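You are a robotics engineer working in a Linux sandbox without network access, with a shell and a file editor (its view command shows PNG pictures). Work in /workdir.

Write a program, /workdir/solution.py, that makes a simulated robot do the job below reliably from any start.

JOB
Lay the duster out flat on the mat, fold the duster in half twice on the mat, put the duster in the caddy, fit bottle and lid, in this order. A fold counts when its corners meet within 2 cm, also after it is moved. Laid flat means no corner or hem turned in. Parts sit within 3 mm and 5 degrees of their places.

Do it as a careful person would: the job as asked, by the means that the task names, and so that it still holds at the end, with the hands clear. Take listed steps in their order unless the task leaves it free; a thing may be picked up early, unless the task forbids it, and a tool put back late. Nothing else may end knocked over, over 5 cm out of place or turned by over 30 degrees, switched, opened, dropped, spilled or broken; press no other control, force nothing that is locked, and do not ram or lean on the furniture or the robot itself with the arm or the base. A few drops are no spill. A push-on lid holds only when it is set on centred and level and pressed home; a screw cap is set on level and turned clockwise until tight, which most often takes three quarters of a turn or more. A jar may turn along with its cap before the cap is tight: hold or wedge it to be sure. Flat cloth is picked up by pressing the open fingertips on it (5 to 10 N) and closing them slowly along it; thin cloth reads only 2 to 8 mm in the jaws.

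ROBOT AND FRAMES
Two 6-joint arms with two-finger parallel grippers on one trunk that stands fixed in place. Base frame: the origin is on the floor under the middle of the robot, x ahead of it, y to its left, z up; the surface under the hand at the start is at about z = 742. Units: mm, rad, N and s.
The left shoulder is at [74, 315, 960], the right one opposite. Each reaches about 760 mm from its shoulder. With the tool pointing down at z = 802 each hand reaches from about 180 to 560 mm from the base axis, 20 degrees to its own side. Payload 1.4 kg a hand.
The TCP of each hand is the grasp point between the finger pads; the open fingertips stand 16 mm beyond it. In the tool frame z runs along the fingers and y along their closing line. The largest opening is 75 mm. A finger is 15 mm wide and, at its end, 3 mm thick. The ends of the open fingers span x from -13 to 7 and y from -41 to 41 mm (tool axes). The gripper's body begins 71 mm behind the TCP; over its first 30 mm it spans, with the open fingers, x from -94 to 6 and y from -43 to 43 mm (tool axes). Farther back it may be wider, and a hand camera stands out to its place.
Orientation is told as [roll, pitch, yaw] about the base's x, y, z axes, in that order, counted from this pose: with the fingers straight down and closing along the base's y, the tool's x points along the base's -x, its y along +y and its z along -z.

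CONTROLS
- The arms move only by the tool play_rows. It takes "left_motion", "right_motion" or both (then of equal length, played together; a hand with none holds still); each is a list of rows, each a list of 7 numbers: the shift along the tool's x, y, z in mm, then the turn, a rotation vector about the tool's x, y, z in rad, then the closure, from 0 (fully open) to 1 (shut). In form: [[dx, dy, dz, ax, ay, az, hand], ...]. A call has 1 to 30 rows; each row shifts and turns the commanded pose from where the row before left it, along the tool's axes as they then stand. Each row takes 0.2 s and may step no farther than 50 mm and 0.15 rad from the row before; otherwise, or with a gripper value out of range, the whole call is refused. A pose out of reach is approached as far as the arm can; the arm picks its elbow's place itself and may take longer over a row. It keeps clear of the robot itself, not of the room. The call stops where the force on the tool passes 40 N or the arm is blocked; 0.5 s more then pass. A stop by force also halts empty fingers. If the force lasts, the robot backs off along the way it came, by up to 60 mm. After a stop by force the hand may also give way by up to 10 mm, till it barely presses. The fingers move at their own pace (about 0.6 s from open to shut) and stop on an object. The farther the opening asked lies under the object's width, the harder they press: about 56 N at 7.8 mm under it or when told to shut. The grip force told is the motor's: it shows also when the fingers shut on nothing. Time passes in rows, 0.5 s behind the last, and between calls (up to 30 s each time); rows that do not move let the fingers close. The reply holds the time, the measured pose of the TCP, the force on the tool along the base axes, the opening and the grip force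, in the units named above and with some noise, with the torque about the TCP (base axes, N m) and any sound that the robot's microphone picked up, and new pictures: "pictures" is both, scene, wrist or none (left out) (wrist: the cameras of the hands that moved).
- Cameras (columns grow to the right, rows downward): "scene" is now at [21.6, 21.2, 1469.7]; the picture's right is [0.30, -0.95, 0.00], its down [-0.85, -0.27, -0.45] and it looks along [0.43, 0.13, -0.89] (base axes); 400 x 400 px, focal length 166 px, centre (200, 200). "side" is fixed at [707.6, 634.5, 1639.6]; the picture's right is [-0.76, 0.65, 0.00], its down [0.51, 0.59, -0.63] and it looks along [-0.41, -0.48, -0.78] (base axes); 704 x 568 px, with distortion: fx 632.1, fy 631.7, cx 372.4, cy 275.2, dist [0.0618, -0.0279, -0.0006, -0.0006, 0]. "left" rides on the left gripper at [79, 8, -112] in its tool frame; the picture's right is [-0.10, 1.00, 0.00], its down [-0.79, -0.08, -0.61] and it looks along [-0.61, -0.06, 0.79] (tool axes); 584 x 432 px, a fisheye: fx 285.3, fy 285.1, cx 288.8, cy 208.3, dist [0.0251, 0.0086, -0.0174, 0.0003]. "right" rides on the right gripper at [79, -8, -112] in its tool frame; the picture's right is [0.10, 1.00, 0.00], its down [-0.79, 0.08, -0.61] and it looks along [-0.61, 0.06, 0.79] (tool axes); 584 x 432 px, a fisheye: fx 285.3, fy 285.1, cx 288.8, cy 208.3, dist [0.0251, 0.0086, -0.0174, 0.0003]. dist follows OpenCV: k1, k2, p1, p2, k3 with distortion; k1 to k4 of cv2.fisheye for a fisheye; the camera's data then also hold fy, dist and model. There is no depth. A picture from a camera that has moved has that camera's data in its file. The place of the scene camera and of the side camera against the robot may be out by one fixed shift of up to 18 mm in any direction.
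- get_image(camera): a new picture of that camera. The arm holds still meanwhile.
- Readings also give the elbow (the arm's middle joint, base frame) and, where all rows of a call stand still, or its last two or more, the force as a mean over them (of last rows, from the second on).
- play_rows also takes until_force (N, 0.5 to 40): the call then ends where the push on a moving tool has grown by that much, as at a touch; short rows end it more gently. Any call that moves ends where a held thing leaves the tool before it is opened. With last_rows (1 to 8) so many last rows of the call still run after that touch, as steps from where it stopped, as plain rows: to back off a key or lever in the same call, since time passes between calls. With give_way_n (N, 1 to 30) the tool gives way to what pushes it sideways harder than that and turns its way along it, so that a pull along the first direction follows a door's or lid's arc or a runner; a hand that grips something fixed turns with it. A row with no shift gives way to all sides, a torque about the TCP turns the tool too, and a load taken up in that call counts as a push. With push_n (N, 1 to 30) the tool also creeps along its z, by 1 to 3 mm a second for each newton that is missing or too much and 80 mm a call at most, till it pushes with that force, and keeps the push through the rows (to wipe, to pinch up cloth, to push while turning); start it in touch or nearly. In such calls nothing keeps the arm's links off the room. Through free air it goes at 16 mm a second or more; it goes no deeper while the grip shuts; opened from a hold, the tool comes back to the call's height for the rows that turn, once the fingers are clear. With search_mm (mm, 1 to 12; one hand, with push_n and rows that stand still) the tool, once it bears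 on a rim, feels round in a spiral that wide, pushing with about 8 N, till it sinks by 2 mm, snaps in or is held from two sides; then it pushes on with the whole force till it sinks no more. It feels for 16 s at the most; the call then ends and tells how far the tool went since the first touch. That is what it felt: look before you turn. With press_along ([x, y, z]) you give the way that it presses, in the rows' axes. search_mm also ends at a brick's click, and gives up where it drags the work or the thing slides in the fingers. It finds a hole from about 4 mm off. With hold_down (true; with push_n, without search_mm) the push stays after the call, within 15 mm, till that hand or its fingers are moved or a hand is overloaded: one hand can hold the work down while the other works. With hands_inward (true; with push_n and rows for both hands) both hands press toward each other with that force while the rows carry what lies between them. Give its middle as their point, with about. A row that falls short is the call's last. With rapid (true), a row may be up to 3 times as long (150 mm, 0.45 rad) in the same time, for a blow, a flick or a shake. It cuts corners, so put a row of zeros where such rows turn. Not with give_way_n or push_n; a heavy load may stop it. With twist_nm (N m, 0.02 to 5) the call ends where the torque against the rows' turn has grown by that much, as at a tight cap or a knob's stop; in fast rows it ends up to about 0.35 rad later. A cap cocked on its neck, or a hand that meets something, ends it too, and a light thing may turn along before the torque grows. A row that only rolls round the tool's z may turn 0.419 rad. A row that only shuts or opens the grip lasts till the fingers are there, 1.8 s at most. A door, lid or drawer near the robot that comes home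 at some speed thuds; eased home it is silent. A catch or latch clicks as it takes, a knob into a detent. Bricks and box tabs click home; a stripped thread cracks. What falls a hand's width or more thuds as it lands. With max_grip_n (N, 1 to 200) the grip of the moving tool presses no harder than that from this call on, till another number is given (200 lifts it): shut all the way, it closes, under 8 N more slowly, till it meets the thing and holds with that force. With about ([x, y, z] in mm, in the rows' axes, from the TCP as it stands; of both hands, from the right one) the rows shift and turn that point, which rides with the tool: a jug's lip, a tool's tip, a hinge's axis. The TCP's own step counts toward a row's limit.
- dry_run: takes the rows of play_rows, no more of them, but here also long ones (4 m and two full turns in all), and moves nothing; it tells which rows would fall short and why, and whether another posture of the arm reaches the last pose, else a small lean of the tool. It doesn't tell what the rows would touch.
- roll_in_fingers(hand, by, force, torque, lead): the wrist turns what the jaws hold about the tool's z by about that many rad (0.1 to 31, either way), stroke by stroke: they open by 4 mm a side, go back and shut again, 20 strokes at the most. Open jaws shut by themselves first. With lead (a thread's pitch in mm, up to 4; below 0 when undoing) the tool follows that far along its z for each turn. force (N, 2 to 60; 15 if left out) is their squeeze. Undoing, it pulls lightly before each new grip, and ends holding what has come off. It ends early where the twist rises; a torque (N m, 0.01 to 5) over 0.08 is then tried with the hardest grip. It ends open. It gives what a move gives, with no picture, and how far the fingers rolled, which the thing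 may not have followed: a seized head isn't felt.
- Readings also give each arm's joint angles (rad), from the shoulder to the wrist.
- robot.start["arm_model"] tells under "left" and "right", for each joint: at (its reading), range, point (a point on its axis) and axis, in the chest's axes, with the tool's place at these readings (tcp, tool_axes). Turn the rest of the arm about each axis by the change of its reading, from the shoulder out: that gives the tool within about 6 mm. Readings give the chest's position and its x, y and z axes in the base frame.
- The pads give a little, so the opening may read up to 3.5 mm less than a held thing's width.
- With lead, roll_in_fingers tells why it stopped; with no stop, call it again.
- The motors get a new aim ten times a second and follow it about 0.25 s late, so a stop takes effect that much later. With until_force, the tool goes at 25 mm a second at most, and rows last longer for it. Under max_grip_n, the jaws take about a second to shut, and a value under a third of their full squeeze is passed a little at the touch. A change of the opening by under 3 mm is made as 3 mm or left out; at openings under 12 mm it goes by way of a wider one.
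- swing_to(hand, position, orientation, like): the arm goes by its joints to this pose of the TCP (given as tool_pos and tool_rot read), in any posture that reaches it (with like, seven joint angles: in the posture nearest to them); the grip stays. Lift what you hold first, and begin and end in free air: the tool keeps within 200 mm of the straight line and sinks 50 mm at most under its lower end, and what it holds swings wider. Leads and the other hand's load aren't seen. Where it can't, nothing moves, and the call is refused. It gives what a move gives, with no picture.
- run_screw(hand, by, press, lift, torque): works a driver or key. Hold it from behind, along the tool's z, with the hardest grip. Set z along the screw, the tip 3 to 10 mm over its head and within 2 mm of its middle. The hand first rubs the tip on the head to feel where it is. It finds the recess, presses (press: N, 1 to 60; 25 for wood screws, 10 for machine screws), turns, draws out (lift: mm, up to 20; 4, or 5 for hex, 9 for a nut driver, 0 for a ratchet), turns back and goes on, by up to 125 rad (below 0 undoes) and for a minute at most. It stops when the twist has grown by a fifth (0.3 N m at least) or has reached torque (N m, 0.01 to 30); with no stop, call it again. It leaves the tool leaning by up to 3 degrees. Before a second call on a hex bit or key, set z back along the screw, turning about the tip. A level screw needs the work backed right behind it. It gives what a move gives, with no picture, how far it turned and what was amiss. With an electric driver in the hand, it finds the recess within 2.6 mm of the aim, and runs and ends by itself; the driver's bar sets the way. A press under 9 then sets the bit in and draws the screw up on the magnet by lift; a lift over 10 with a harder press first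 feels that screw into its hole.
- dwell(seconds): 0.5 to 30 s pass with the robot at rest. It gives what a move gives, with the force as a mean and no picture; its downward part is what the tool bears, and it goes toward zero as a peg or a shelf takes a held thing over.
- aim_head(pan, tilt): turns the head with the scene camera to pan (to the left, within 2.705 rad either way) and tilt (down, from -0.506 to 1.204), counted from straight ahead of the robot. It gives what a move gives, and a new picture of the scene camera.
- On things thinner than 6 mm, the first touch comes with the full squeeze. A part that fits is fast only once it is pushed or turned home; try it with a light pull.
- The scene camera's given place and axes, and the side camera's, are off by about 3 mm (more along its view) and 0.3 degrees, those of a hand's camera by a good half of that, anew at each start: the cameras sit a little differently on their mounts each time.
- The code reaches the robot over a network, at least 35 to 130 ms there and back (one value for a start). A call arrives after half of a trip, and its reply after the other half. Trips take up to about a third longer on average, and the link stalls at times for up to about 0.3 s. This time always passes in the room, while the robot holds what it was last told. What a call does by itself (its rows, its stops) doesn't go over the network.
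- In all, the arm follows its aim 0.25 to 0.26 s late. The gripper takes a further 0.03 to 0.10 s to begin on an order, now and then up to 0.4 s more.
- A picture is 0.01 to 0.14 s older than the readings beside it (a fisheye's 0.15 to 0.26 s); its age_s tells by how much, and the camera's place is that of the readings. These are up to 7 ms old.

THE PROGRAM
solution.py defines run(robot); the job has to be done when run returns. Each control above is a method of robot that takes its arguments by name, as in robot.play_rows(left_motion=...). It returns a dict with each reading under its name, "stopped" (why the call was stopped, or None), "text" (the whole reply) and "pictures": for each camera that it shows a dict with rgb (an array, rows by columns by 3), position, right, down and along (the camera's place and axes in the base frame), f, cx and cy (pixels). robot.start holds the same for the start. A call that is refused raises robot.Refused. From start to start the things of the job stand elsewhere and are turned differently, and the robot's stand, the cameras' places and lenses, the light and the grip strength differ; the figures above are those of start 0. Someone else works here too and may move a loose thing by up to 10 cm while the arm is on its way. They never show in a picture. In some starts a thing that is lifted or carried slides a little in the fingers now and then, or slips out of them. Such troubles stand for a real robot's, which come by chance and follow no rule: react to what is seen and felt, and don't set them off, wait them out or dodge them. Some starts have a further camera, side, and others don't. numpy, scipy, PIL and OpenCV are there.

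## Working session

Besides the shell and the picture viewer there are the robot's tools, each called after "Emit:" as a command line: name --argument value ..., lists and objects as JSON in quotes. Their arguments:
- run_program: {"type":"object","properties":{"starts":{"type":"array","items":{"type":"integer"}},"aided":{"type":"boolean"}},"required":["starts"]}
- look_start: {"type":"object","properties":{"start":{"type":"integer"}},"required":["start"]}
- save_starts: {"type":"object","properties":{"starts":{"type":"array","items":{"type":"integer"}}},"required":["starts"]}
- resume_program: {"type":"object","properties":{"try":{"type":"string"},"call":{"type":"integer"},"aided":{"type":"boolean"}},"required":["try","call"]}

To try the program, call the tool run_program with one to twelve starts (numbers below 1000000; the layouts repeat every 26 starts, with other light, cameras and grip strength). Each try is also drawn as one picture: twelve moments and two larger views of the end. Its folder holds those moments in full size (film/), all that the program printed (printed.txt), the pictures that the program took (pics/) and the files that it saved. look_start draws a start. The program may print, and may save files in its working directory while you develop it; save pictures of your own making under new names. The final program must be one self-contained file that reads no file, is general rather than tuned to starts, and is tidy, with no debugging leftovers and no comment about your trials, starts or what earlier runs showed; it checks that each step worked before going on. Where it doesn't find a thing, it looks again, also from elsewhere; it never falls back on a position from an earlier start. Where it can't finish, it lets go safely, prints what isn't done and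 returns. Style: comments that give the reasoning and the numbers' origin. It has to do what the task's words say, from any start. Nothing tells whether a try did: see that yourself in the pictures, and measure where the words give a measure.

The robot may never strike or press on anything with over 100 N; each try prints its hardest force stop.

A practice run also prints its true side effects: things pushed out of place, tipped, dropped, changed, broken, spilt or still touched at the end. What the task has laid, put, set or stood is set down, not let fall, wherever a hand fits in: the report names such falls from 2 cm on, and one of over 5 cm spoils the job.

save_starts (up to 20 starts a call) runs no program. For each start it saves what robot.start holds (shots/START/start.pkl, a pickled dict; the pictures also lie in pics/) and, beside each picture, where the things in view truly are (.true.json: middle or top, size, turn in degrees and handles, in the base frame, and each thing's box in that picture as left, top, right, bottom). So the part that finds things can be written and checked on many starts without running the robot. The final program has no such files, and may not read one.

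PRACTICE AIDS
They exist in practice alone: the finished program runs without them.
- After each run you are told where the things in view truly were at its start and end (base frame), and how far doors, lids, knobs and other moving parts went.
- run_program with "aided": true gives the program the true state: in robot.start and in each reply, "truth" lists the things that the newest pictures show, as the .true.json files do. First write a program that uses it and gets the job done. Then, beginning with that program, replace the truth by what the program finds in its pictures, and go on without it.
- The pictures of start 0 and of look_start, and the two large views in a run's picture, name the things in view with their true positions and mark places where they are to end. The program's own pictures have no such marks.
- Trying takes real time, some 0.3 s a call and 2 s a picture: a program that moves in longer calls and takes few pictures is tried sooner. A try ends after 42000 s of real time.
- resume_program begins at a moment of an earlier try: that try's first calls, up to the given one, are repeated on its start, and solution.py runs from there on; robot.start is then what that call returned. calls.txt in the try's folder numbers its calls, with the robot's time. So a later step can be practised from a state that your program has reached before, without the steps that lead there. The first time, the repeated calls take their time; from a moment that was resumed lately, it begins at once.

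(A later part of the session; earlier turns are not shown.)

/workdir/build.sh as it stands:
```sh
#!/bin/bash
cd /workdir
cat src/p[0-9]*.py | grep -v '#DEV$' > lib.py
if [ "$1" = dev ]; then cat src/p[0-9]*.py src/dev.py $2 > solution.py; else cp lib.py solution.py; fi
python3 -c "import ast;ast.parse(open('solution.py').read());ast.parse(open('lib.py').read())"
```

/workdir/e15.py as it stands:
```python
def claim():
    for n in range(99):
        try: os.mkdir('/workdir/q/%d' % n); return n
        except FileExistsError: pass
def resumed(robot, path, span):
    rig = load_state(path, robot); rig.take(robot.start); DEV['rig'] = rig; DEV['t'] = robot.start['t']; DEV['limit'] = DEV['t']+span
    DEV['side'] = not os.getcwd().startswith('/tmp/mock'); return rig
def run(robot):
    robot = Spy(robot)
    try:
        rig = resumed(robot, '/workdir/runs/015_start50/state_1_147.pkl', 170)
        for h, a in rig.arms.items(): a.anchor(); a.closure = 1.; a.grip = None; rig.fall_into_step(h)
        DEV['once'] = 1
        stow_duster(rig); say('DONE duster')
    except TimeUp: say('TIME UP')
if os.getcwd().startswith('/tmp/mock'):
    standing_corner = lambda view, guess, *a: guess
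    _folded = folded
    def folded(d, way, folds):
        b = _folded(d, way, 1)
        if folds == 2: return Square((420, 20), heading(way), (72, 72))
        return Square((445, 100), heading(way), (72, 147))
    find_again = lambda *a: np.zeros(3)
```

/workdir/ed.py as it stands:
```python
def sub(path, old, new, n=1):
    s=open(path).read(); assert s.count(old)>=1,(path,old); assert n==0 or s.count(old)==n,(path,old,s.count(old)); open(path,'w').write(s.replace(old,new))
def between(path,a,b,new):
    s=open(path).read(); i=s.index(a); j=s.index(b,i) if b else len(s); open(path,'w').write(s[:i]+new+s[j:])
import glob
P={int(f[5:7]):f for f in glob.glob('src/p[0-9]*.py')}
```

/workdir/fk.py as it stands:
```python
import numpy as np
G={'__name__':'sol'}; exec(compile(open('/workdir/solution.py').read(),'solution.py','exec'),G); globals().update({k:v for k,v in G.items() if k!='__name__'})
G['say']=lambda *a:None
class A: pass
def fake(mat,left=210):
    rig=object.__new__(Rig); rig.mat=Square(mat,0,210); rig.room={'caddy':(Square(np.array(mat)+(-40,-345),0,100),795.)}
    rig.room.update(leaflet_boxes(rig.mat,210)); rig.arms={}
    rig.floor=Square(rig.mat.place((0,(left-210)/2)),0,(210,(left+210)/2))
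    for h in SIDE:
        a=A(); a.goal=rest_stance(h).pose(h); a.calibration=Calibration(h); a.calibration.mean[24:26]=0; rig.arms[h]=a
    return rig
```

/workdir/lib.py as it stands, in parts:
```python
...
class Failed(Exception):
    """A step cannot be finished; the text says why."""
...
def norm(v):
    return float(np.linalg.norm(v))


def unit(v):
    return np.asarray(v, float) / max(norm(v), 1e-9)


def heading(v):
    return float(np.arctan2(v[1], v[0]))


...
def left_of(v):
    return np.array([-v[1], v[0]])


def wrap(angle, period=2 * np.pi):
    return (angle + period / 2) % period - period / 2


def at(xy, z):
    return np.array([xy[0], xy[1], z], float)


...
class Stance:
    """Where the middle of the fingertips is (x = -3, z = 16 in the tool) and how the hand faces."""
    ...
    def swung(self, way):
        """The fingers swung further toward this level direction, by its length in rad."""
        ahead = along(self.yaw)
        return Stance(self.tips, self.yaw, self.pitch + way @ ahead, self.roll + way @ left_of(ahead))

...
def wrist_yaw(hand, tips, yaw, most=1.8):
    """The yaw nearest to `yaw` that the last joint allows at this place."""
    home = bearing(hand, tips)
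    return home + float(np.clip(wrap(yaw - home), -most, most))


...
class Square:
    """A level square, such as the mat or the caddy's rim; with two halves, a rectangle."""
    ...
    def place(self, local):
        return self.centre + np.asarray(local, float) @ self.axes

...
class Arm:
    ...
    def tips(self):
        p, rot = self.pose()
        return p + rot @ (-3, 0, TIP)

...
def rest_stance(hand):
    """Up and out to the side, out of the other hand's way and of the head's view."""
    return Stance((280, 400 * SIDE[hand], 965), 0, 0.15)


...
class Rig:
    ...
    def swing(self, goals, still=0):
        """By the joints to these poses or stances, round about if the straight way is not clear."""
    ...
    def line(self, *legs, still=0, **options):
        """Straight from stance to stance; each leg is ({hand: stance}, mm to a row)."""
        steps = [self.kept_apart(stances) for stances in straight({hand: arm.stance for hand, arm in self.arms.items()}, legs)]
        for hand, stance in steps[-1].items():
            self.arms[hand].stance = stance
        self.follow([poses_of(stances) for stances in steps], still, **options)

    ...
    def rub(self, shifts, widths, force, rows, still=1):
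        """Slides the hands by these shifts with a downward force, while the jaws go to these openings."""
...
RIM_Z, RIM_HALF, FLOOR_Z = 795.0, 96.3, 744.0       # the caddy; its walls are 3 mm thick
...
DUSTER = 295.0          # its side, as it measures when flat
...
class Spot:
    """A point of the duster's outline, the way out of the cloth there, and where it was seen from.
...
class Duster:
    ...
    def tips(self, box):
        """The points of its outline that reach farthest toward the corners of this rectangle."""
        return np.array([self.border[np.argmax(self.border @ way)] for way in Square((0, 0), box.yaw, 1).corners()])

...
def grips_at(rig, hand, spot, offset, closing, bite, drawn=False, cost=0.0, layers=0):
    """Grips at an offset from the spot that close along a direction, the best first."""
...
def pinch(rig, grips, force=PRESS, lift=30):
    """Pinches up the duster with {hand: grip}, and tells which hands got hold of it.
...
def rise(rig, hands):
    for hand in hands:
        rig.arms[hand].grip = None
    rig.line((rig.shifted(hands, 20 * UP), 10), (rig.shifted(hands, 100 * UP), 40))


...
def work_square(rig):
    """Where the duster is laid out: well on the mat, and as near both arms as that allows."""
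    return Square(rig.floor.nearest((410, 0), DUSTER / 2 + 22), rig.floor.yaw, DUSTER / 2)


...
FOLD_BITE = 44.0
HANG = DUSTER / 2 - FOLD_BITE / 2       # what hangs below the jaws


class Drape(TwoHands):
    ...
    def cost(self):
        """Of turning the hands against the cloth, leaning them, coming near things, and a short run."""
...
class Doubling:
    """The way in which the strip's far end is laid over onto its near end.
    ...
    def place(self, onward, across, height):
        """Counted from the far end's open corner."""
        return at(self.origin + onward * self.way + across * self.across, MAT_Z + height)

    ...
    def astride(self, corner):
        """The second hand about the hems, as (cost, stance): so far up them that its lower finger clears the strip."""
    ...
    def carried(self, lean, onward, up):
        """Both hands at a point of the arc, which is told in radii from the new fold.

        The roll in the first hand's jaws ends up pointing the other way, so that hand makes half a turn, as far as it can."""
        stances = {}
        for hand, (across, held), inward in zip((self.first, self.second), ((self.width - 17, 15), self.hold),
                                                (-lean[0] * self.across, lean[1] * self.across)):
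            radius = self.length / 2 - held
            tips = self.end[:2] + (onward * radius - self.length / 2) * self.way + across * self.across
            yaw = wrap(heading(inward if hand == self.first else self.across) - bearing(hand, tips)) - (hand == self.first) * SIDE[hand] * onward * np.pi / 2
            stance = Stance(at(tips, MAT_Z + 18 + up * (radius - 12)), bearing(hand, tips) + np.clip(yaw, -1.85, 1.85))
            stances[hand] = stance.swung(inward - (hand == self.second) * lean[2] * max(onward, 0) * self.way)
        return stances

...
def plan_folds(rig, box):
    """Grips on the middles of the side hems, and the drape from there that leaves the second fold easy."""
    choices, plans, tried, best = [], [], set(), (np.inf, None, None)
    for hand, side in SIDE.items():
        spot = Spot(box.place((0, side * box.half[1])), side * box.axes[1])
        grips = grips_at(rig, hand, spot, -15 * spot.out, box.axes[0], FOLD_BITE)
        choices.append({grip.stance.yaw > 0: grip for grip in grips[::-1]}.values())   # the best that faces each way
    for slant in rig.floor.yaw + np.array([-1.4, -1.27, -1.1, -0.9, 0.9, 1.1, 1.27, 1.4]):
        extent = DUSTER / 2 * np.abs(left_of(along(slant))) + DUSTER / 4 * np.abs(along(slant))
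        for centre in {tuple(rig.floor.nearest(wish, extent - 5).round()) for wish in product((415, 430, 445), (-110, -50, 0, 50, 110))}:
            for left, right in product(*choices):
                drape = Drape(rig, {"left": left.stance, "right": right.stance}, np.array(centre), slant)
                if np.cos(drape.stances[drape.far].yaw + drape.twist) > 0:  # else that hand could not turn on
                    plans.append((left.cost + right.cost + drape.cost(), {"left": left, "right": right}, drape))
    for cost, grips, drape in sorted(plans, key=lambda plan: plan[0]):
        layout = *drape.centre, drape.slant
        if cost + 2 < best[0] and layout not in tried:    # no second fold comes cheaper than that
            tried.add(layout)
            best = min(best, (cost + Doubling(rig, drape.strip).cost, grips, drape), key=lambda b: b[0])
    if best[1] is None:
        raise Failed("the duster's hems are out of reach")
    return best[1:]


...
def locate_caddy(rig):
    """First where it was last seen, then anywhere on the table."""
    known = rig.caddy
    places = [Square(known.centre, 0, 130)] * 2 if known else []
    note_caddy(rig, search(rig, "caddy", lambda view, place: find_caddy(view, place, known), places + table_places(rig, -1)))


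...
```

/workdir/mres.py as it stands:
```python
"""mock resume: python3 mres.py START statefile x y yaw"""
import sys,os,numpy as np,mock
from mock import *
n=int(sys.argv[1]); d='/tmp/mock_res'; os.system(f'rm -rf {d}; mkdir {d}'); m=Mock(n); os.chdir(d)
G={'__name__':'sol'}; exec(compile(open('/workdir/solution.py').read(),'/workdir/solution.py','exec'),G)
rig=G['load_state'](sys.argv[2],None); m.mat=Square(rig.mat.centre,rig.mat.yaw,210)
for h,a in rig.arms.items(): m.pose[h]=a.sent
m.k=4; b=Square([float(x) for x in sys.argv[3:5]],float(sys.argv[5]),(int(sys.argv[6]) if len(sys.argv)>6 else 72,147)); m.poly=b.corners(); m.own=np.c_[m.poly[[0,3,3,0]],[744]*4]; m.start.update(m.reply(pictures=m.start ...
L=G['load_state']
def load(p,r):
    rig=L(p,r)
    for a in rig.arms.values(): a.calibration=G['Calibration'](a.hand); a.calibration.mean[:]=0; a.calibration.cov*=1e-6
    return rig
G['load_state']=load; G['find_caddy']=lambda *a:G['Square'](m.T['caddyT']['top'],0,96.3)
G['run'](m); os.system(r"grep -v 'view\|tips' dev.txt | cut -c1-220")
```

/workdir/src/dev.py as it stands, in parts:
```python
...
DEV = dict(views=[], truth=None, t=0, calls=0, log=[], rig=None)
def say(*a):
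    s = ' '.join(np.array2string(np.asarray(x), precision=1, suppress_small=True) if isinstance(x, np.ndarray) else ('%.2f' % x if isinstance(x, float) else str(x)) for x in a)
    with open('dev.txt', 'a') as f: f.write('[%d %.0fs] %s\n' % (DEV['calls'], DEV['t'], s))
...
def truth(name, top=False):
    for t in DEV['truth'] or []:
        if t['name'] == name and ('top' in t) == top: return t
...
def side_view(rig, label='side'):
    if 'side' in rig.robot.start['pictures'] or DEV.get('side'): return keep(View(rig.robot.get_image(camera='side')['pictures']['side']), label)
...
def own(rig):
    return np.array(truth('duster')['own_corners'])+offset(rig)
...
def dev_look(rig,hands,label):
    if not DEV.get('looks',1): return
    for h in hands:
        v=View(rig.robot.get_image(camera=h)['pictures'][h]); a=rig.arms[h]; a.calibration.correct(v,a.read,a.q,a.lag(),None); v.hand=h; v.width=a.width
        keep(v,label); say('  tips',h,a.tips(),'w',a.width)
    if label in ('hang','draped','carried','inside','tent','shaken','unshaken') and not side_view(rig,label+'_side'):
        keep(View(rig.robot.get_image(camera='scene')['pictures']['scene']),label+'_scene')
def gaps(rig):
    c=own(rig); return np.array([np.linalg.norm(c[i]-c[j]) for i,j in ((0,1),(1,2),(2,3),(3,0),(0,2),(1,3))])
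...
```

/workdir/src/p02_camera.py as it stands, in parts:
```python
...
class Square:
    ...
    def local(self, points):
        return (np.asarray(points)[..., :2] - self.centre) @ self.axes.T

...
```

```bash
cd /workdir && python3 - <<'E'
from ed import *
sub(P[9],"np.array([-1.4, -1.27, -1.1, -0.9, 0.9, 1.1, 1.27, 1.4]):","np.array(SLANTS):")
sub(P[9],"HANG = DUSTER / 2 - FOLD_BITE / 2       # what hangs below the jaws\n","HANG = DUSTER / 2 - FOLD_BITE / 2       # what hangs below the jaws\nSLANTS = [-1.4, -1.27, -1.1, -0.9, 0.9, 1.1, 1.27, 1.4]\n")
E
./build.sh dev e15.py
cat > t70.py <<'E'
from fk import *
import time,sys
for sl in ([0.9,1.1,1.27,1.4],[-0.9,-1.1,-1.27,-1.4]):
  G['SLANTS']=sl
  for mat in [(380,-50),(380,100),(380,150),(430,0),(430,150),(480,-50),(480,0),(480,50),(480,100),(480,150),(530,100),(530,150)]:
    rig=fake(mat); t=time.time()
    try: g,d=plan_folds(rig,Square(work_square(rig).centre,0,(147.,147.)))
    except Failed as f: print(mat,f); continue
    p=Doubling(rig,Square(d.centre,heading(d.way),(72,147.5)))
    c,s=p.astride(p.corner)
    print(mat,'%.1fs'%(time.time()-t),p.first,'c',d.centre,'slant %.2f run %d cost %.2f'%(d.slant,d.run,d.cost()),'| dbl %.2f'%p.cost,p.lean,'astride %.2f'%c,'apex',p.place(p.length/2,p.width,0).round(),'diag %.2f'%heading(p.across-p.way))
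E
python3 t70.py; python3 - <<'E'
import json,glob
for s in range(26):
    t=json.load(open(glob.glob('/workdir/shots/%d/pics/*scene.true.json'%s)[0]))
    t=t if isinstance(t,list) else t.get('things',t)
    m=[x for x in t if x['name']=='mat' and 'top' in x]
    c=[x for x in t if x['name']=='caddy']
    print(s,m[0]['top'] if m else None, c[0].get('yaw') if c else None,end=' | ')
E
```

```text
(380, -50) 9.2s right c [437.   0.] slant 1.40 run 180 cost 1.62 | dbl 2.55 (0.9, 0, 0.55) astride 1.89 apex [425. -71. 742.] diag -0.96
(380, 100) 7.9s right c [437.  50.] slant 1.40 run 180 cost 1.84 | dbl 2.41 (0.9, 0, 0.55) astride 1.76 apex [425. -21. 742.] diag -0.96
(380, 150) 6.2s right c [430.  33.] slant 1.40 run 220 cost 1.46 | dbl 2.80 (0.6, 0.3, 0.55) astride 1.59 apex [418. -38. 742.] diag -0.96
(430, 0) 6.9s right c [445.   0.] slant 1.40 run 240 cost 1.42 | dbl 2.02 (0.9, 0, 0.55) astride 1.54 apex [433. -71. 742.] diag -0.96
(430, 150) 4.3s right c [445.  50.] slant 1.40 run 240 cost 1.56 | dbl 2.20 (0.9, 0, 0.55) astride 1.59 apex [433. -21. 742.] diag -0.96
(480, -50) 6.6s right c [445. -50.] slant 1.27 run 240 cost 1.00 | dbl 2.43 (0.9, 0, 0.55) astride 1.89 apex [ 424. -119.  742.] diag -1.09
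(480, 0) 8.7s right c [445. -50.] slant 1.27 run 240 cost 1.00 | dbl 2.43 (0.9, 0, 0.55) astride 1.89 apex [ 424. -119.  742.] diag -1.09
(480, 50) 10.5s right c [445. -50.] slant 1.27 run 240 cost 1.00 | dbl 2.43 (0.9, 0, 0.55) astride 1.89 apex [ 424. -119.  742.] diag -1.09
(480, 100) 9.1s right c [445.  50.] slant 1.40 run 240 cost 1.55 | dbl 2.15 (0.9, 0, 0.55) astride 1.59 apex [433. -21. 742.] diag -0.96
(480, 150) 5.7s right c [445.  50.] slant 1.40 run 240 cost 1.56 | dbl 2.20 (0.9, 0, 0.55) astride 1.59 apex [433. -21. 742.] diag -0.96
(530, 100) 1.7s right c [473.  50.] slant 1.40 run 240 cost 1.84 | dbl 2.19 (0.9, 0, 0.7) astride 1.79 apex [461. -21. 742.] diag -0.96
(530, 150) 0.7s right c [473.  33.] slant 1.40 run 240 cost 2.18 | dbl 2.09 (0.9, 0, 0.7) astride 1.76 apex [461. -38. 742.] diag -0.96
(380, -50) 8.9s left c [437.   0.] slant -1.40 run 180 cost 1.62 | dbl 2.55 (0.9, 0, 0.55) astride 1.89 apex [425.  71. 742.] diag 0.96
(380, 100) 6.4s left c [437.   0.] slant -1.40 run 160 cost 1.74 | dbl 2.55 (0.9, 0, 0.55) astride 1.89 apex [425.  71. 742.] diag 0.96
(380, 150) 4.8s left c [437.  33.] slant -1.40 run 160 cost 2.25 | dbl 2.62 (0.9, 0, 0.55) astride 1.97 apex [425. 104. 742.] diag 0.96
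(430, 0) 6.8s left c [445.   0.] slant -1.40 run 240 cost 1.42 | dbl 2.02 (0.9, 0, 0.55) astride 1.54 apex [433.  71. 742.] diag 0.96
(430, 150) 4.7s left c [445.  49.] slant -1.27 run 160 cost 1.53 | dbl 2.70 (0.9, 0, 0.55) astride 1.90 apex [424. 118. 742.] diag 1.09
(480, -50) 9.2s left c [445.  50.] slant -1.27 run 240 cost 1.00 | dbl 2.43 (0.9, 0, 0.55) astride 1.89 apex [424. 119. 742.] diag 1.09
(480, 0) 8.1s left c [445.  50.] slant -1.27 run 240 cost 1.00 | dbl 2.43 (0.9, 0, 0.55) astride 1.89 apex [424. 119. 742.] diag 1.09
(480, 50) 5.4s left c [445.  50.] slant -1.27 run 240 cost 1.00 | dbl 2.43 (0.9, 0, 0.55) astride 1.89 apex [424. 119. 742.] diag 1.09
(480, 100) 6.6s left c [445.  50.] slant -1.27 run 190 cost 1.32 | dbl 2.43 (0.9, 0, 0.55) astride 1.89 apex [424. 119. 742.] diag 1.09
(480, 150) 4.3s left c [445.  49.] slant -1.27 run 160 cost 1.53 | dbl 2.42 (0.9, 0, 0.55) astride 1.89 apex [424. 118. 742.] diag 1.09
(530, 100) 2.0s left c [478. 110.] slant -1.27 run 240 cost 1.48 | dbl 2.56 (0.9, 0, 0.7) astride 2.35 apex [457. 179. 742.] diag 1.09
(530, 150) 1.3s left c [478.  49.] slant -1.27 run 160 cost 1.76 | dbl 2.27 (0.9, 0, 0.7) astride 2.17 apex [457. 118. 742.] diag 1.09
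0 [380.0, 100.0, 742.0] -90.0 | 1 [480.0, 100.0, 742.0] -90.0 | 2 [480.0, 100.0, 742.0] -90.0 | 3 [380.0, -50.0, 742.0] -90.0 | 4 [430.0, 0.0, 742.0] -90.0 | 5 [380.0, 150.0, 742.0] -90.0 | 6 [480.0, 50.0, 742.0] -90.0 | 7 [380.0, 100.0, 742.0] -90.0 | 8 [430.0, 50.0, 742.0] -90.0 | 9 [530.0, 150.0, 742.0] -90.0 | 10 [480.0, 100.0, 742.0] -90.0 | 11 [530.0, 100.0, 742.0] -90.0 | 12 [480.0, 150.0, 742.0] -90.0 | 13 [480.0, 0.0, 742.0] -90.0 | 14 [430.0, 0.0, 742.0] -90.0 | 15 [480.0, 100.0, 742.0] -90.0 | 16 [480.0, 0.0, 742.0] -90.0 | 17 [480.0, 100.0, 742.0] -90.0 | 18 [480.0, 0.0, 742.0] -90.0 | 19 [380.0, -50.0, 742.0] -90.0 | 20 [430.0, 100.0, 742.0] -90.0 | 21 [430.0, 150.0, 742.0] -90.0 | 22 [430.0, -50.0, 742.0] -90.0 | 23 [480.0, 50.0, 742.0] -90.0 | 24 [480.0, 50.0, 742.0] -90.0 | 25 [380.0, 0.0, 742.0] -90.0 | 
```

```bash
cd /workdir && python3 - <<'E'
from ed import *
sub(P[9],"tips = self.end[:2] + (onward * radius - self.length / 2) * self.way + across * self.across","tips = self.end[:2] + (onward * radius + max(onward, 0) * self.BEYOND - self.length / 2) * self.way + across * self.across")
sub(P[9],"    ARC = [","    BEYOND = 6.0                    # the outer layer has the longer way round the fold, and ends 9 mm behind the inner\n    ARC = [")
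sub(P[9],"SLANTS = [-1.4, -1.27, -1.1, -0.9, 0.9, 1.1, 1.27, 1.4]","SLANTS = [1.1, 1.27, 1.4]")
E
cat > e18x.py <<'E'
def pk(rig, label, hands, u, side=True):
    dev_look(rig, hands, 'near')
    if side: side_view(rig, label + '_side')
    c = own(rig)
    if label == 'before': DEV['order'] = np.argsort(c[:, 2])
    d = c[DEV['order']] - c[DEV['order'][0]]
    if u is None: u = unit((rig.arms['right'].tips() - c.mean(0))[:2])
    say('PK', label, '(along,left,z)', np.c_[d[:, :2] @ u, d[:, :2] @ left_of(u), d[:, 2]].round().astype(int).tolist()[1:], 'at', at(rig.caddy.local(c.mean(0)), c[:, 2].mean()), 'head', heading(u), 'max', gaps(rig).max(), 'open', truth('duster')['lies_open'], 'top', truth('duster')['top_z'], 'tips', rig.arms['right'].tips(), 'w', rig.arms['right'].width)
def put_away(rig, packet):
    V = DEV.get('V', {})
    rig.swing({'left': rest_stance('left')})
    if not DEV.get('located'): locate_caddy(rig)
    hand, caddy = "right", rig.caddy
    out = unit(packet.axes[0] - packet.axes[1])
    pk(rig, 'before', [], out)
    spot = Spot(packet.place((packet.half - 3) * (1, -1)), out, raised=True)
    bite = V.get('bite', 52)
    grips = grips_at(rig, hand, spot, (8 - bite / 2) * out, -out, bite, drawn=True, layers=4)
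    if not grips or not pinch(rig, {hand: grips[0]}, lift=16):
        raise Failed("the hand got no hold on the folded duster")
    pk(rig, 'held', [hand], out)
    st = rig.arms[hand].stance
    entry, end = caddy.centre + (-V.get('d', 55), RIM_HALF), caddy.centre + V.get('end', (58, -68))
    far, near = norm(entry - st.tips[:2]), norm(end - entry)
    tail, legs, top = st.tips[:2] - 125 * out, [], V.get('top', 815)
    for past in np.r_[np.linspace(-far, 0, 7)[1:], np.linspace(0, near, 11)[1:]]:
        place = entry + past * (unit(end - entry) if past > 0 else unit(entry - st.tips[:2]))
        u = unit(place - tail); tail = place - 125 * u
        z = min(np.interp(past, (-90, -30), (765, top)), np.interp(past - near, (-130, -60, -25, 0), (top, 790, 772, 760)))
        lean = min(np.interp(past + far, (0, 50), (0, V.get('lean', .7))), np.interp(past - near, (-110, -15), (V.get('lean', .7), 0)))
        legs.append(({hand: Stance(at(place, z), wrist_yaw(hand, place, st.yaw + wrap(heading(u) - heading(out)))).swung(-lean * u)}, 12))
    cuts = V.get('cuts', [6, 10, 13])
    for a, b in zip([0] + cuts, cuts + [99]):
        rig.line(*legs[a:b], still=1); pk(rig, 'at%d' % b, [], None)
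    rig.rub({hand: at(-6 * u, 0)}, {hand: 22}, 0, 3)
    rise(rig, [hand]); pk(rig, 'free', [hand], u)
    return -caddy.axes[1]
E
cat e15.py e18x.py > e18.py; ./build.sh dev e18.py; grep -n "def locate_caddy" -A28 src/*.py | head -60; grep -n "class Square" -A45 src/p02_camera.py; python3 mres.py 24 /workdir/runs/015_start50/state_1_147.pkl 450 50 0 147 2>&1 | tail -20
```

```text
src/p10_parts_work.py:164:def locate_caddy(rig):
src/p10_parts_work.py-165-    """First where it was last seen, then anywhere on the table."""
src/p10_parts_work.py-166-    known = rig.caddy
src/p10_parts_work.py-167-    places = [Square(known.centre, 0, 130)] * 2 if known else []
src/p10_parts_work.py-168-    note_caddy(rig, search(rig, "caddy", lambda view, place: find_caddy(view, place, known), places + table_places(rig, -1)))
src/p10_parts_work.py-169-
src/p10_parts_work.py-170-
src/p10_parts_work.py-171-def locate(rig, part):
src/p10_parts_work.py-172-    """The part's pose: first where it was last seen or let go of, then anywhere on the table."""
src/p10_parts_work.py-173-    last = rig.room.get(part.name)
src/p10_parts_work.py-174-    places = [Square(last[0].centre, 0, part.radius + more) for more in (50, 130)] if last else []
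src/p10_parts_work.py-175-    side = 1 if last is None or last[0].centre[1] > 0 else -1
src/p10_parts_work.py-176-    p, rot = search(rig, part.name, lambda view, _: part.find(view, rig.mat), places + table_places(rig, side))
src/p10_parts_work.py-177-    if stands(p, rot):
src/p10_parts_work.py-178-        p[2] = MAT_Z if rig.mat.outside(p) < 0 else TABLE_Z
src/p10_parts_work.py-179-    rig.room.update(part.boxes(p, rot))
src/p10_parts_work.py-180-    return p, rot
src/p10_parts_work.py-181-
src/p10_parts_work.py-182-
src/p10_parts_work.py-183-def stands(p, rot):
src/p10_parts_work.py-184-    return p[2] < MAT_Z + 6 and rot[2, 2] > 0.99
src/p10_parts_work.py-185-
src/p10_parts_work.py-186-
src/p10_parts_work.py-187-def take_stock(rig):
src/p10_parts_work.py-188-    """Finds the things round the mat, so that hands and duster keep off them."""
src/p10_parts_work.py-189-    locate(rig, Lid)
src/p10_parts_work.py-190-    bottle = rig.mat.local(locate(rig, Bottle)[0])
src/p10_parts_work.py-191-    locate_caddy(rig)
src/p10_parts_work.py-192-    del rig.room["things"]
128:class Square:
129-    """A level square, such as the mat or the caddy's rim; with two halves, a rectangle."""
130-
131-    def __init__(self, centre, yaw, half):
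132-        self.centre, self.yaw, self.half = np.array(centre[:2], float), float(yaw), np.array(half, float)
133-        self.axes = np.array([along(yaw), along(yaw + np.pi / 2)])
134-
135-    def local(self, points):
136-        return (np.asarray(points)[..., :2] - self.centre) @ self.axes.T
137-
138-    def place(self, local):
139-        return self.centre + np.asarray(local, float) @ self.axes
140-
141-    def outside(self, points):
142-        """How far points lie outside the nearest side (below 0 inside)."""
143-        return (np.abs(self.local(points)) - self.half).max(-1)
144-
145-    def distance(self, points):
146-        return np.linalg.norm(np.maximum(np.abs(self.local(points)) - self.half, 0), axis=-1)
147-
148-    def nearest(self, point, margin):
149-        """The place nearest to the point that lies this far inside."""
150-        play = np.maximum(self.half - margin, 0)
151-        return self.place(np.clip(self.local(point), -play, play))
152-
153-    def room(self, points, way):
154-        """How far the foremost of these points is from the side that lies in this direction."""
155-        axis = np.argmax(np.abs(self.axes @ way))
156-        return float(self.half[axis] - (self.local(points)[:, axis] * np.sign(self.axes[axis] @ way)).max())
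157-
158-    def side_of(self, points):
159-        """0 to 3 for the side that each point lies at."""
160-        q = self.local(points)
161-        return np.where(np.abs(q[:, 0]) > np.abs(q[:, 1]), 2 * (q[:, 0] < 0), 1 + 2 * (q[:, 1] < 0))
162-
163-    def corners(self):
164-        return self.place(self.half * np.array([[-1, -1], [1, -1], [1, 1], [-1, 1]]))
165-
166-
167-def mat_border(view):
168-    """Pixels where the blue mat meets the bare table, to a fraction of a pixel."""
169-    blue = cv2.morphologyEx(view.blue().astype(np.uint8), cv2.MORPH_OPEN, np.ones((3, 3)))
170-    parts = blobs(blue, 0.003 * blue.size)
171-    if not parts:
172-        return np.zeros((0, 2))
173-    uv, normal = outline(np.any(parts, axis=0), 2 if view.fisheye is not None else 1)
[12 15s] PINCH right Spot [449.8 -96.2 744. ] q 0.00 angle 0.00 own 0 147.39 bite 44.00 draw 0.00 cost 0.71 yaw -73 pitch -0.00 shift [0. 0. 0.] err [-23.7 -15.6 -26.4] F [0. 0. 0.]
[14 19s] lifted [4.6, 4.6]
[14 19s] drape [445.   0.] twist 1.40 way [-16.8 -98.6] run 240 width 262.36 cost 1.60
[26 39s] FOLD size [290.4 291.9] at [450.3  48.9] yaw -1.57 stray -86.39 2.83 spread 0.89 gaps [294.   0. 294.   0. 294. 294.] top 814.00 open 0.19
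[26 39s] STATE 1_26
[26 39s] doubling right cost 2.41 lean (0.9, 0, 0.55) origin [602.  146.2] way [-98.6  16.8]
[27 43s] AT before moving [0, 3] [[254, 290, 2], [254, 290, 2]] static [[304, 0, 2], [304, 0, 2]] A [[-8, 215, 26]] B [[30, -36, 61]] w 4.60 56.00 F 
[32 51s] AT lifted moving [0, 3] [[254, 290, 2], [254, 290, 2]] static [[304, 0, 2], [304, 0, 2]] A [[78, 68, 103]] B [[30, -36, 61]] w 4.60 56.00 F  [[4, 4, 14]]
[37 58s] AT astride moving [0, 3] [[254, 290, 2], [254, 290, 2]] static [[304, 0, 2], [304, 0, 2]] A [[78, 68, 103]] B [[35, 33, 20]] w 4.60 56.00 F  err [-2.0, -0.0, -5.0] cost 1.72 level -0.18 askew 0.52 roll 0.17
[42 63s] AT slid moving [0, 3] [[254, 290, 2], [254, 290, 2]] static [[304, 0, 2], [304, 0, 2]] A [[78, 68, 103]] B [[21, 24, 11]] w 4.60 14.00 F  [17.4 19.6]
[43 64s] AT shut moving [0, 3] [[254, 290, 2], [254, 290, 2]] static [[304, 0, 2], [304, 0, 2]] A [[78, 68, 103]] B [[21, 24, 11]] w 4.60 4.60 F 
[45 69s] AT top moving [0, 3] [[254, 290, 2], [254, 290, 2]] static [[304, 0, 2], [304, 0, 2]] A [[155, 127, 124]] B [[154, 18, 120]] w 4.60 4.60 F ([0.0, 0.0, 0.0], [0.0, 0.0, 0.0]) 1 [[302, 1, 2]]
[49 76s] AT laid moving [0, 3] [[254, 290, 2], [254, 290, 2]] static [[304, 0, 2], [304, 0, 2]] A [[297, 132, 10]] B [[295, 14, 13]] w 4.60 4.60 F ([0.0, 0.0, 0.0], [0.0, 0.0, 0.0])
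[61 99s] FOLD size [292.8 292.8] at [449.9  50.1] yaw -0.00 stray -1.01 0.85 spread 0.99 gaps [294.   0. 294.   0. 294. 294.] top 814.00 open 0.19
[61 99s] STATE 2_61
[70 112s] PINCH right Spot [476.4 -59.6 744. ] q 0.00 angle 0.00 own 0 177.92 bite 52 draw 26.00 cost 0.08 yaw 35 pitch 0.10 shift [0. 0. 0.] err [-11.3 -14.4 -30.1] F [0. 0. 0.]
[72 116s] lifted [4.6]
[82 133s] FAILED the duster was not found
[82 133s] TIME UP
while handling the duster: the duster was not found
```

Emit:
resume_program --try "015_start50" --call 126 --aided true

```text
start 50: the program crashed; ended at 410 s after 85 calls; force stops 0; side effects: none; picture: runs/046_start50/film.png
truly, at the start (base frame, mm): duster middle [447.0, 56.0, 769.0], its own corners [[445.0, 64.0, 746.0], [468.0, -24.0, 743.0], [445.0, 114.0, 778.0], [463.0, 168.0, 743.0]], 19% lying open; mat top [480.0, 50.0, 742.0], turned -90.0 degrees; caddy top [440.0, -295.0, 744.0], turned -90.0 degrees; polish bottle middle [493.0, 309.0, 792.0], turned 132.0 degrees; caddy lid middle [482.0, 474.0, 760.0], turned 161.0 degrees; caddy middle [464.0, -295.0, 767.0], turned -90.0 degrees
truly, at the end (base frame, mm): duster middle [461.0, -299.0, 748.0], its own corners [[421.0, -202.0, 746.0], [400.0, -234.0, 753.0], [388.0, -236.0, 745.0], [420.0, -203.0, 749.0]], 28% lying open; mat top [480.0, 50.0, 742.0], turned -90.0 degrees; caddy top [440.0, -295.0, 744.0], turned -90.0 degrees; polish bottle middle [493.0, 309.0, 792.0], turned 132.0 degrees; caddy lid middle [482.0, 474.0, 760.0], turned 161.0 degrees; caddy middle [464.0, -295.0, 767.0], turned -90.0 degrees
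Traceback (most recent call last):
  File "solution.py", line 2974, in run
    stow_duster(rig); say('DONE duster')
    ~~~~~~~~~~~^^^^^
  File "solution.py", line 2423, in stow_duster
    if lies_in_caddy(rig, way):
       ~~~~~~~~~~~~~^^^^^^^^^^
  File "solution.py", line 2399, in lies_in_caddy
    dev_packet(rig, duster.rectangle(way), 'after', []) #DEV
    ~~~~~~~~~~^^^^^^^^^^^^^^^^^^^^^^^^^^^^^^^^^^^^^^^^^
  File "solution.py", line 2960, in dev_packet
    say('PK',label,'(short,inward,z)',np.c_[d[:,:2]@u,-DEV['hand']*d[:,:2]@left_of(u),d[:,2]].round().astype(int).tolist()[1:],'at',c.mean(0),'max',gaps(rig).max(),'head',heading(u),'tips',tips,'w',rig.arms['right'].width)
                                                       ~~~^^^^^^^^
KeyError: 'hand'
```

```bash
cd /workdir && d=$(ls -d runs/046*) && grep -v "view \|  tips" $d/dev.txt | cut -c1-260; cat av.py
```

```text
[1 270s] INSTEP left [-0.1 -0.3 -0.4]
[2 271s] INSTEP right [-0.2  0.3 -0.1]
[5 274s] ROUND 0 spread 1.00 true 1.00 top 748.00 gaps [296.  297.  297.  296.  420.  418.6] unseen 0 [1.0, 1.0, 1.0, 0.76]
[5 274s] flat? lack [2.9 3.1 4.4 2.9] bulge [2.9 2.8 2.  3.1] out -31.30 yaw 0.01
[5 274s] STATE 0_5
[5 274s] flat? lack [2.9 3.1 4.4 2.9] bulge [2.9 2.8 2.  3.1] out -31.30 yaw 0.01
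[5 274s] plan 3.87 [('left', array([467.39854812, 151.09269829, 742.        ]), -1.56, -0.0), ('right', array([ 470.38909662, -112.77498561,  742.        ]), -1.37, -0.0)]
[11 291s] PINCH left Spot [467.2 166.1 744. ] q 0.00 angle 0.00 own 3 147.25 bite 44.00 draw 0.00 cost 0.00 yaw -89 pitch -0.00 shift [-0.  1.  0.] err [-0.6 -0.2  3.1] F [ 2.3 -1.6  9.2]
[11 291s] PINCH right Spot [ 470.6 -127.8  744. ] q 0.00 angle 0.00 own 2 147.89 bite 44.00 draw 0.00 cost 0.47 yaw -78 pitch -0.00 shift [ 0. -1.  0.] err [-0.8 -1.8  0.7] F [2.7 0.6 8.7]
[13 295s] lifted [2.1, 2.4]
[13 295s] drape [445.   0.] twist 1.39 way [-16.8 -98.6] run 240 width 265.88 cost 1.46
[25 318s] FOLD size [145.6 297.8] at [449.1   1.4] yaw 4.56 stray -6.37 2.94 spread 0.49 gaps [298.7   5.1 297.7   5.1 301.9 294.6] top 764.00 open 0.50
[25 318s] STATE 1_25
[25 318s] doubling right cost 2.04 lean (0.9, 0, 0.55) origin [607.2  51.2] way [-98.9  14.9]
[26 322s] AT before moving [2, 1] [[0, 4, 5], [3, 4, 1]] static [[298, 2, 5], [302, 1, 2]] A [[19, 132, 8]] B [[42, -36, 65]] w 2.40 56.30 F 
[32 330s] AT lifted moving [2, 1] [[6, 1, 18], [6, 5, 12]] static [[298, 2, 5], [302, 1, 2]] A [[76, 73, 97]] B [[36, -36, 67]] w 2.40 56.30 F  [[4, 4, 18]]
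[37 338s] AT astride moving [2, 1] [[8, -4, 19], [5, 6, 11]] static [[298, 2, 5], [302, 1, 2]] A [[75, 72, 99]] B [[35, 32, 22]] w 2.40 56.30 F  err [-2.0, 1.0, -5.0] cost 1.52 level -0.07 askew 0.49 roll 0.37
[42 343s] AT slid moving [2, 1] [[10, -5, 16], [6, 7, 8]] static [[294, -1, 5], [298, -1, 2]] A [[75, 71, 101]] B [[23, 25, 18]] w 2.40 14.30 F  [22.1 18. ]
[43 345s] AT shut moving [2, 1] [[11, -6, 14], [7, 5, 8]] static [[285, -5, 5], [286, -6, 2]] A [[75, 71, 101]] B [[21, 26, 18]] w 2.40 2.40 F 
[46 350s] AT top moving [2, 1] [[161, 0, 132], [158, -1, 119]] static [[283, -6, 5], [285, -6, 2]] A [[160, 127, 119]] B [[158, 26, 113]] w 2.10 2.40 F ([6.0, 1.0, -0.0], [8.0, -7.0, 0.0]) 1 [[285, -4, 2]]
[51 358s] AT laid moving [2, 1] [[285, -6, 32], [276, -8, 24]] static [[283, -6, 8], [285, -6, 1]] A [[276, 123, 20]] B [[273, 17, 18]] w 2.40 2.40 F ([3.0, 2.0, -4.0], [-1.0, -2.0, 4.0])
[57 372s] AT after moving [2, 1] [[306, 2, 2], [289, -3, 10]] static [[284, -6, 4], [285, -6, 1]] A [[275, 216, 166]] B [[167, 37, 182]] w 0.00 0.00 F 
[57 372s] FOLD size [153.  146.3] at [373.2  13. ] yaw -0.22 stray -7.79 7.66 spread 0.26 gaps [10.7 18.9 23.6  3.2 22.6  9. ] top 762.00 open 0.27
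[57 372s] STATE 2_57
[61 379s] PK before (along,left,z) [[-7, -21, 1], [1, 1, 3], [0, -6, 9]] at [-120.5  392.4  746.2] head -1.01 max 23.62 open 0.27 top 762.00 tips [ 430.4 -228.2 1040.4] w 0.00
[66 387s] PINCH right Spot [429.2 -71.8 744. ] q 0.00 angle 0.00 own 3 199.57 bite 52 draw 26.00 cost 0.00 yaw 32 pitch -0.00 shift [0. 0. 0.] err [-0.7  0.1 -0.7] F [-3.2 -1.6  7.4]
[68 391s] lifted [2.8]
[70 391s] PK held (along,left,z) [[-1, -26, -1], [1, 1, 3], [11, -11, 7]] at [-118.3  387.4  746.2] head -1.01 max 26.72 open 0.24 top 778.00 tips [405.  -39.2 757.4] w 2.80
[72 396s] PK at6 (along,left,z) [[4, -26, -1], [1, 1, 3], [12, -13, 7]] at [-58.5 241.1 746.2] head -1.56 max 27.46 open 0.22 top 820.00 tips [ 383.2 -196.8  811.7] w 2.80
[74 398s] PK at10 (along,left,z) [[5, -31, -1], [0, 1, 3], [11, -17, 4]] at [-32.  176.4 745.5] head -1.40 max 32.82 open 0.23 top 821.00 tips [ 432.8 -262.8  812.9] w 2.80
[76 401s] PK at13 (along,left,z) [[-19, -37, -21], [5, -4, 3], [-8, -26, -10]] at [-33.5  90.1 794. ] head -1.11 max 48.02 open 0.22 top 804.00 tips [ 461.1 -314.2  785.1] w 2.80
[78 403s] PK at99 (along,left,z) [[11, -47, -1], [0, -1, 4], [16, -34, 7]] at [-33.5  74.4 748.5] head -0.99 max 48.11 open 0.26 top 775.00 tips [ 496.8 -357.4  761.4] w 2.80
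[82 406s] PK free (along,left,z) [[15, -45, -1], [0, -1, 3], [19, -33, 7]] at [-33.8  75.6 748.2] head -1.09 max 47.39 open 0.28 top 771.00 tips [ 498.8 -358.7  855.1] w 21.70
[84 410s] in caddy -8.37
import sys,glob
from ld import *
# av.py run[,run] [cols] [skip labels]: all views of resumed runs
ims=[];labs=[]
for run in sys.argv[1].split(','):
    d=glob.glob(f'runs/{run}_start*')[0]; s=d.split('start')[1]
    ids=range(len(glob.glob(d+'/views/*.png'))) if len(sys.argv)<4 else map(int,sys.argv[3].split(','))
    for i in ids:
        v=load(run,s,i)
        if v is None: continue
        uv=v.project(v.C)
        if 'side' in v.label or 'scene' in v.label:
            c=v.project(np.array(v.truth['duster']['centre'])+v.off)[0]; H=100 if 'side' in v.label else 50; k=150/H
            im=cv2.resize(cv2.getRectSubPix(v.rgb[:,:,::-1].copy(),(2*H,2*H),tuple(map(float,c))),None,fx=k,fy=k,interpolation=cv2.INTER_CUBIC); uv=(uv-c+H)*k
        else:
            im=cv2.resize(v.rgb[0:360,110:470,::-1],(300,300),interpolation=cv2.INTER_AREA); uv=(uv-(110,0))*300/360
        for j,p in enumerate(uv): cv2.putText(im,str(j),tuple(int(np.clip(x,-99,999)) for x in p),0,.4,(0,0,255),1)
        ims.append(im); labs.append(f'{run} {i} {v.label} {getattr(v,"hand","")}')
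mont(ims,int(sys.argv[2]) if len(sys.argv)>2 else 5,'v/a.png',1.0,labs)
```

```bash
cd /workdir && grep "view " runs/046*/dev.txt | cut -d' ' -f1-6 | tail -26 | tr '\n' ';'; python3 av.py 046 5 $(seq -s, 15 34)
```

```text
[20 308s] view 6 laid right;[24 318s] view 7 look_at left;[25 318s] view 8 fold_twice right;[31 330s] view 9 take_hems left;[32 330s] view 10 lifted_side ;[37 338s] view 11 near left;[42 343s] view 12 near left;[45 350s] view 13 perform left;[46 350s] view 14 top_side ;[50 358s] view 15 near left;[51 358s] view 16 laid_side ;[56 372s] view 17 look_at left;[57 372s] view 18 look_at right;[60 379s] view 19 look_at right;[61 379s] view 20 before_side ;[63 383s] view 21 pinch right;[69 391s] view 22 near right;[70 391s] view 23 held_side ;[72 396s] view 24 at6_side ;[74 398s] view 25 at10_side ;[76 401s] view 26 at13_side ;[78 403s] view 27 at99_side ;[81 406s] view 28 near right;[82 406s] view 29 free_side ;[84 410s] view 30 look_at right;[85 410s] view 31 after_side ;[ WARN:0@1.202] global loadsave.cpp:275 findDecoder imread_('runs/046_start50/views/032.png'): can't open/read file: check file path/integrity
[ WARN:0@1.203] global loadsave.cpp:275 findDecoder imread_('runs/046_start50/views/033.png'): can't open/read file: check file path/integrity
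[ WARN:0@1.203] global loadsave.cpp:275 findDecoder imread_('runs/046_start50/views/034.png'): can't open/read file: check file path/integrity
```

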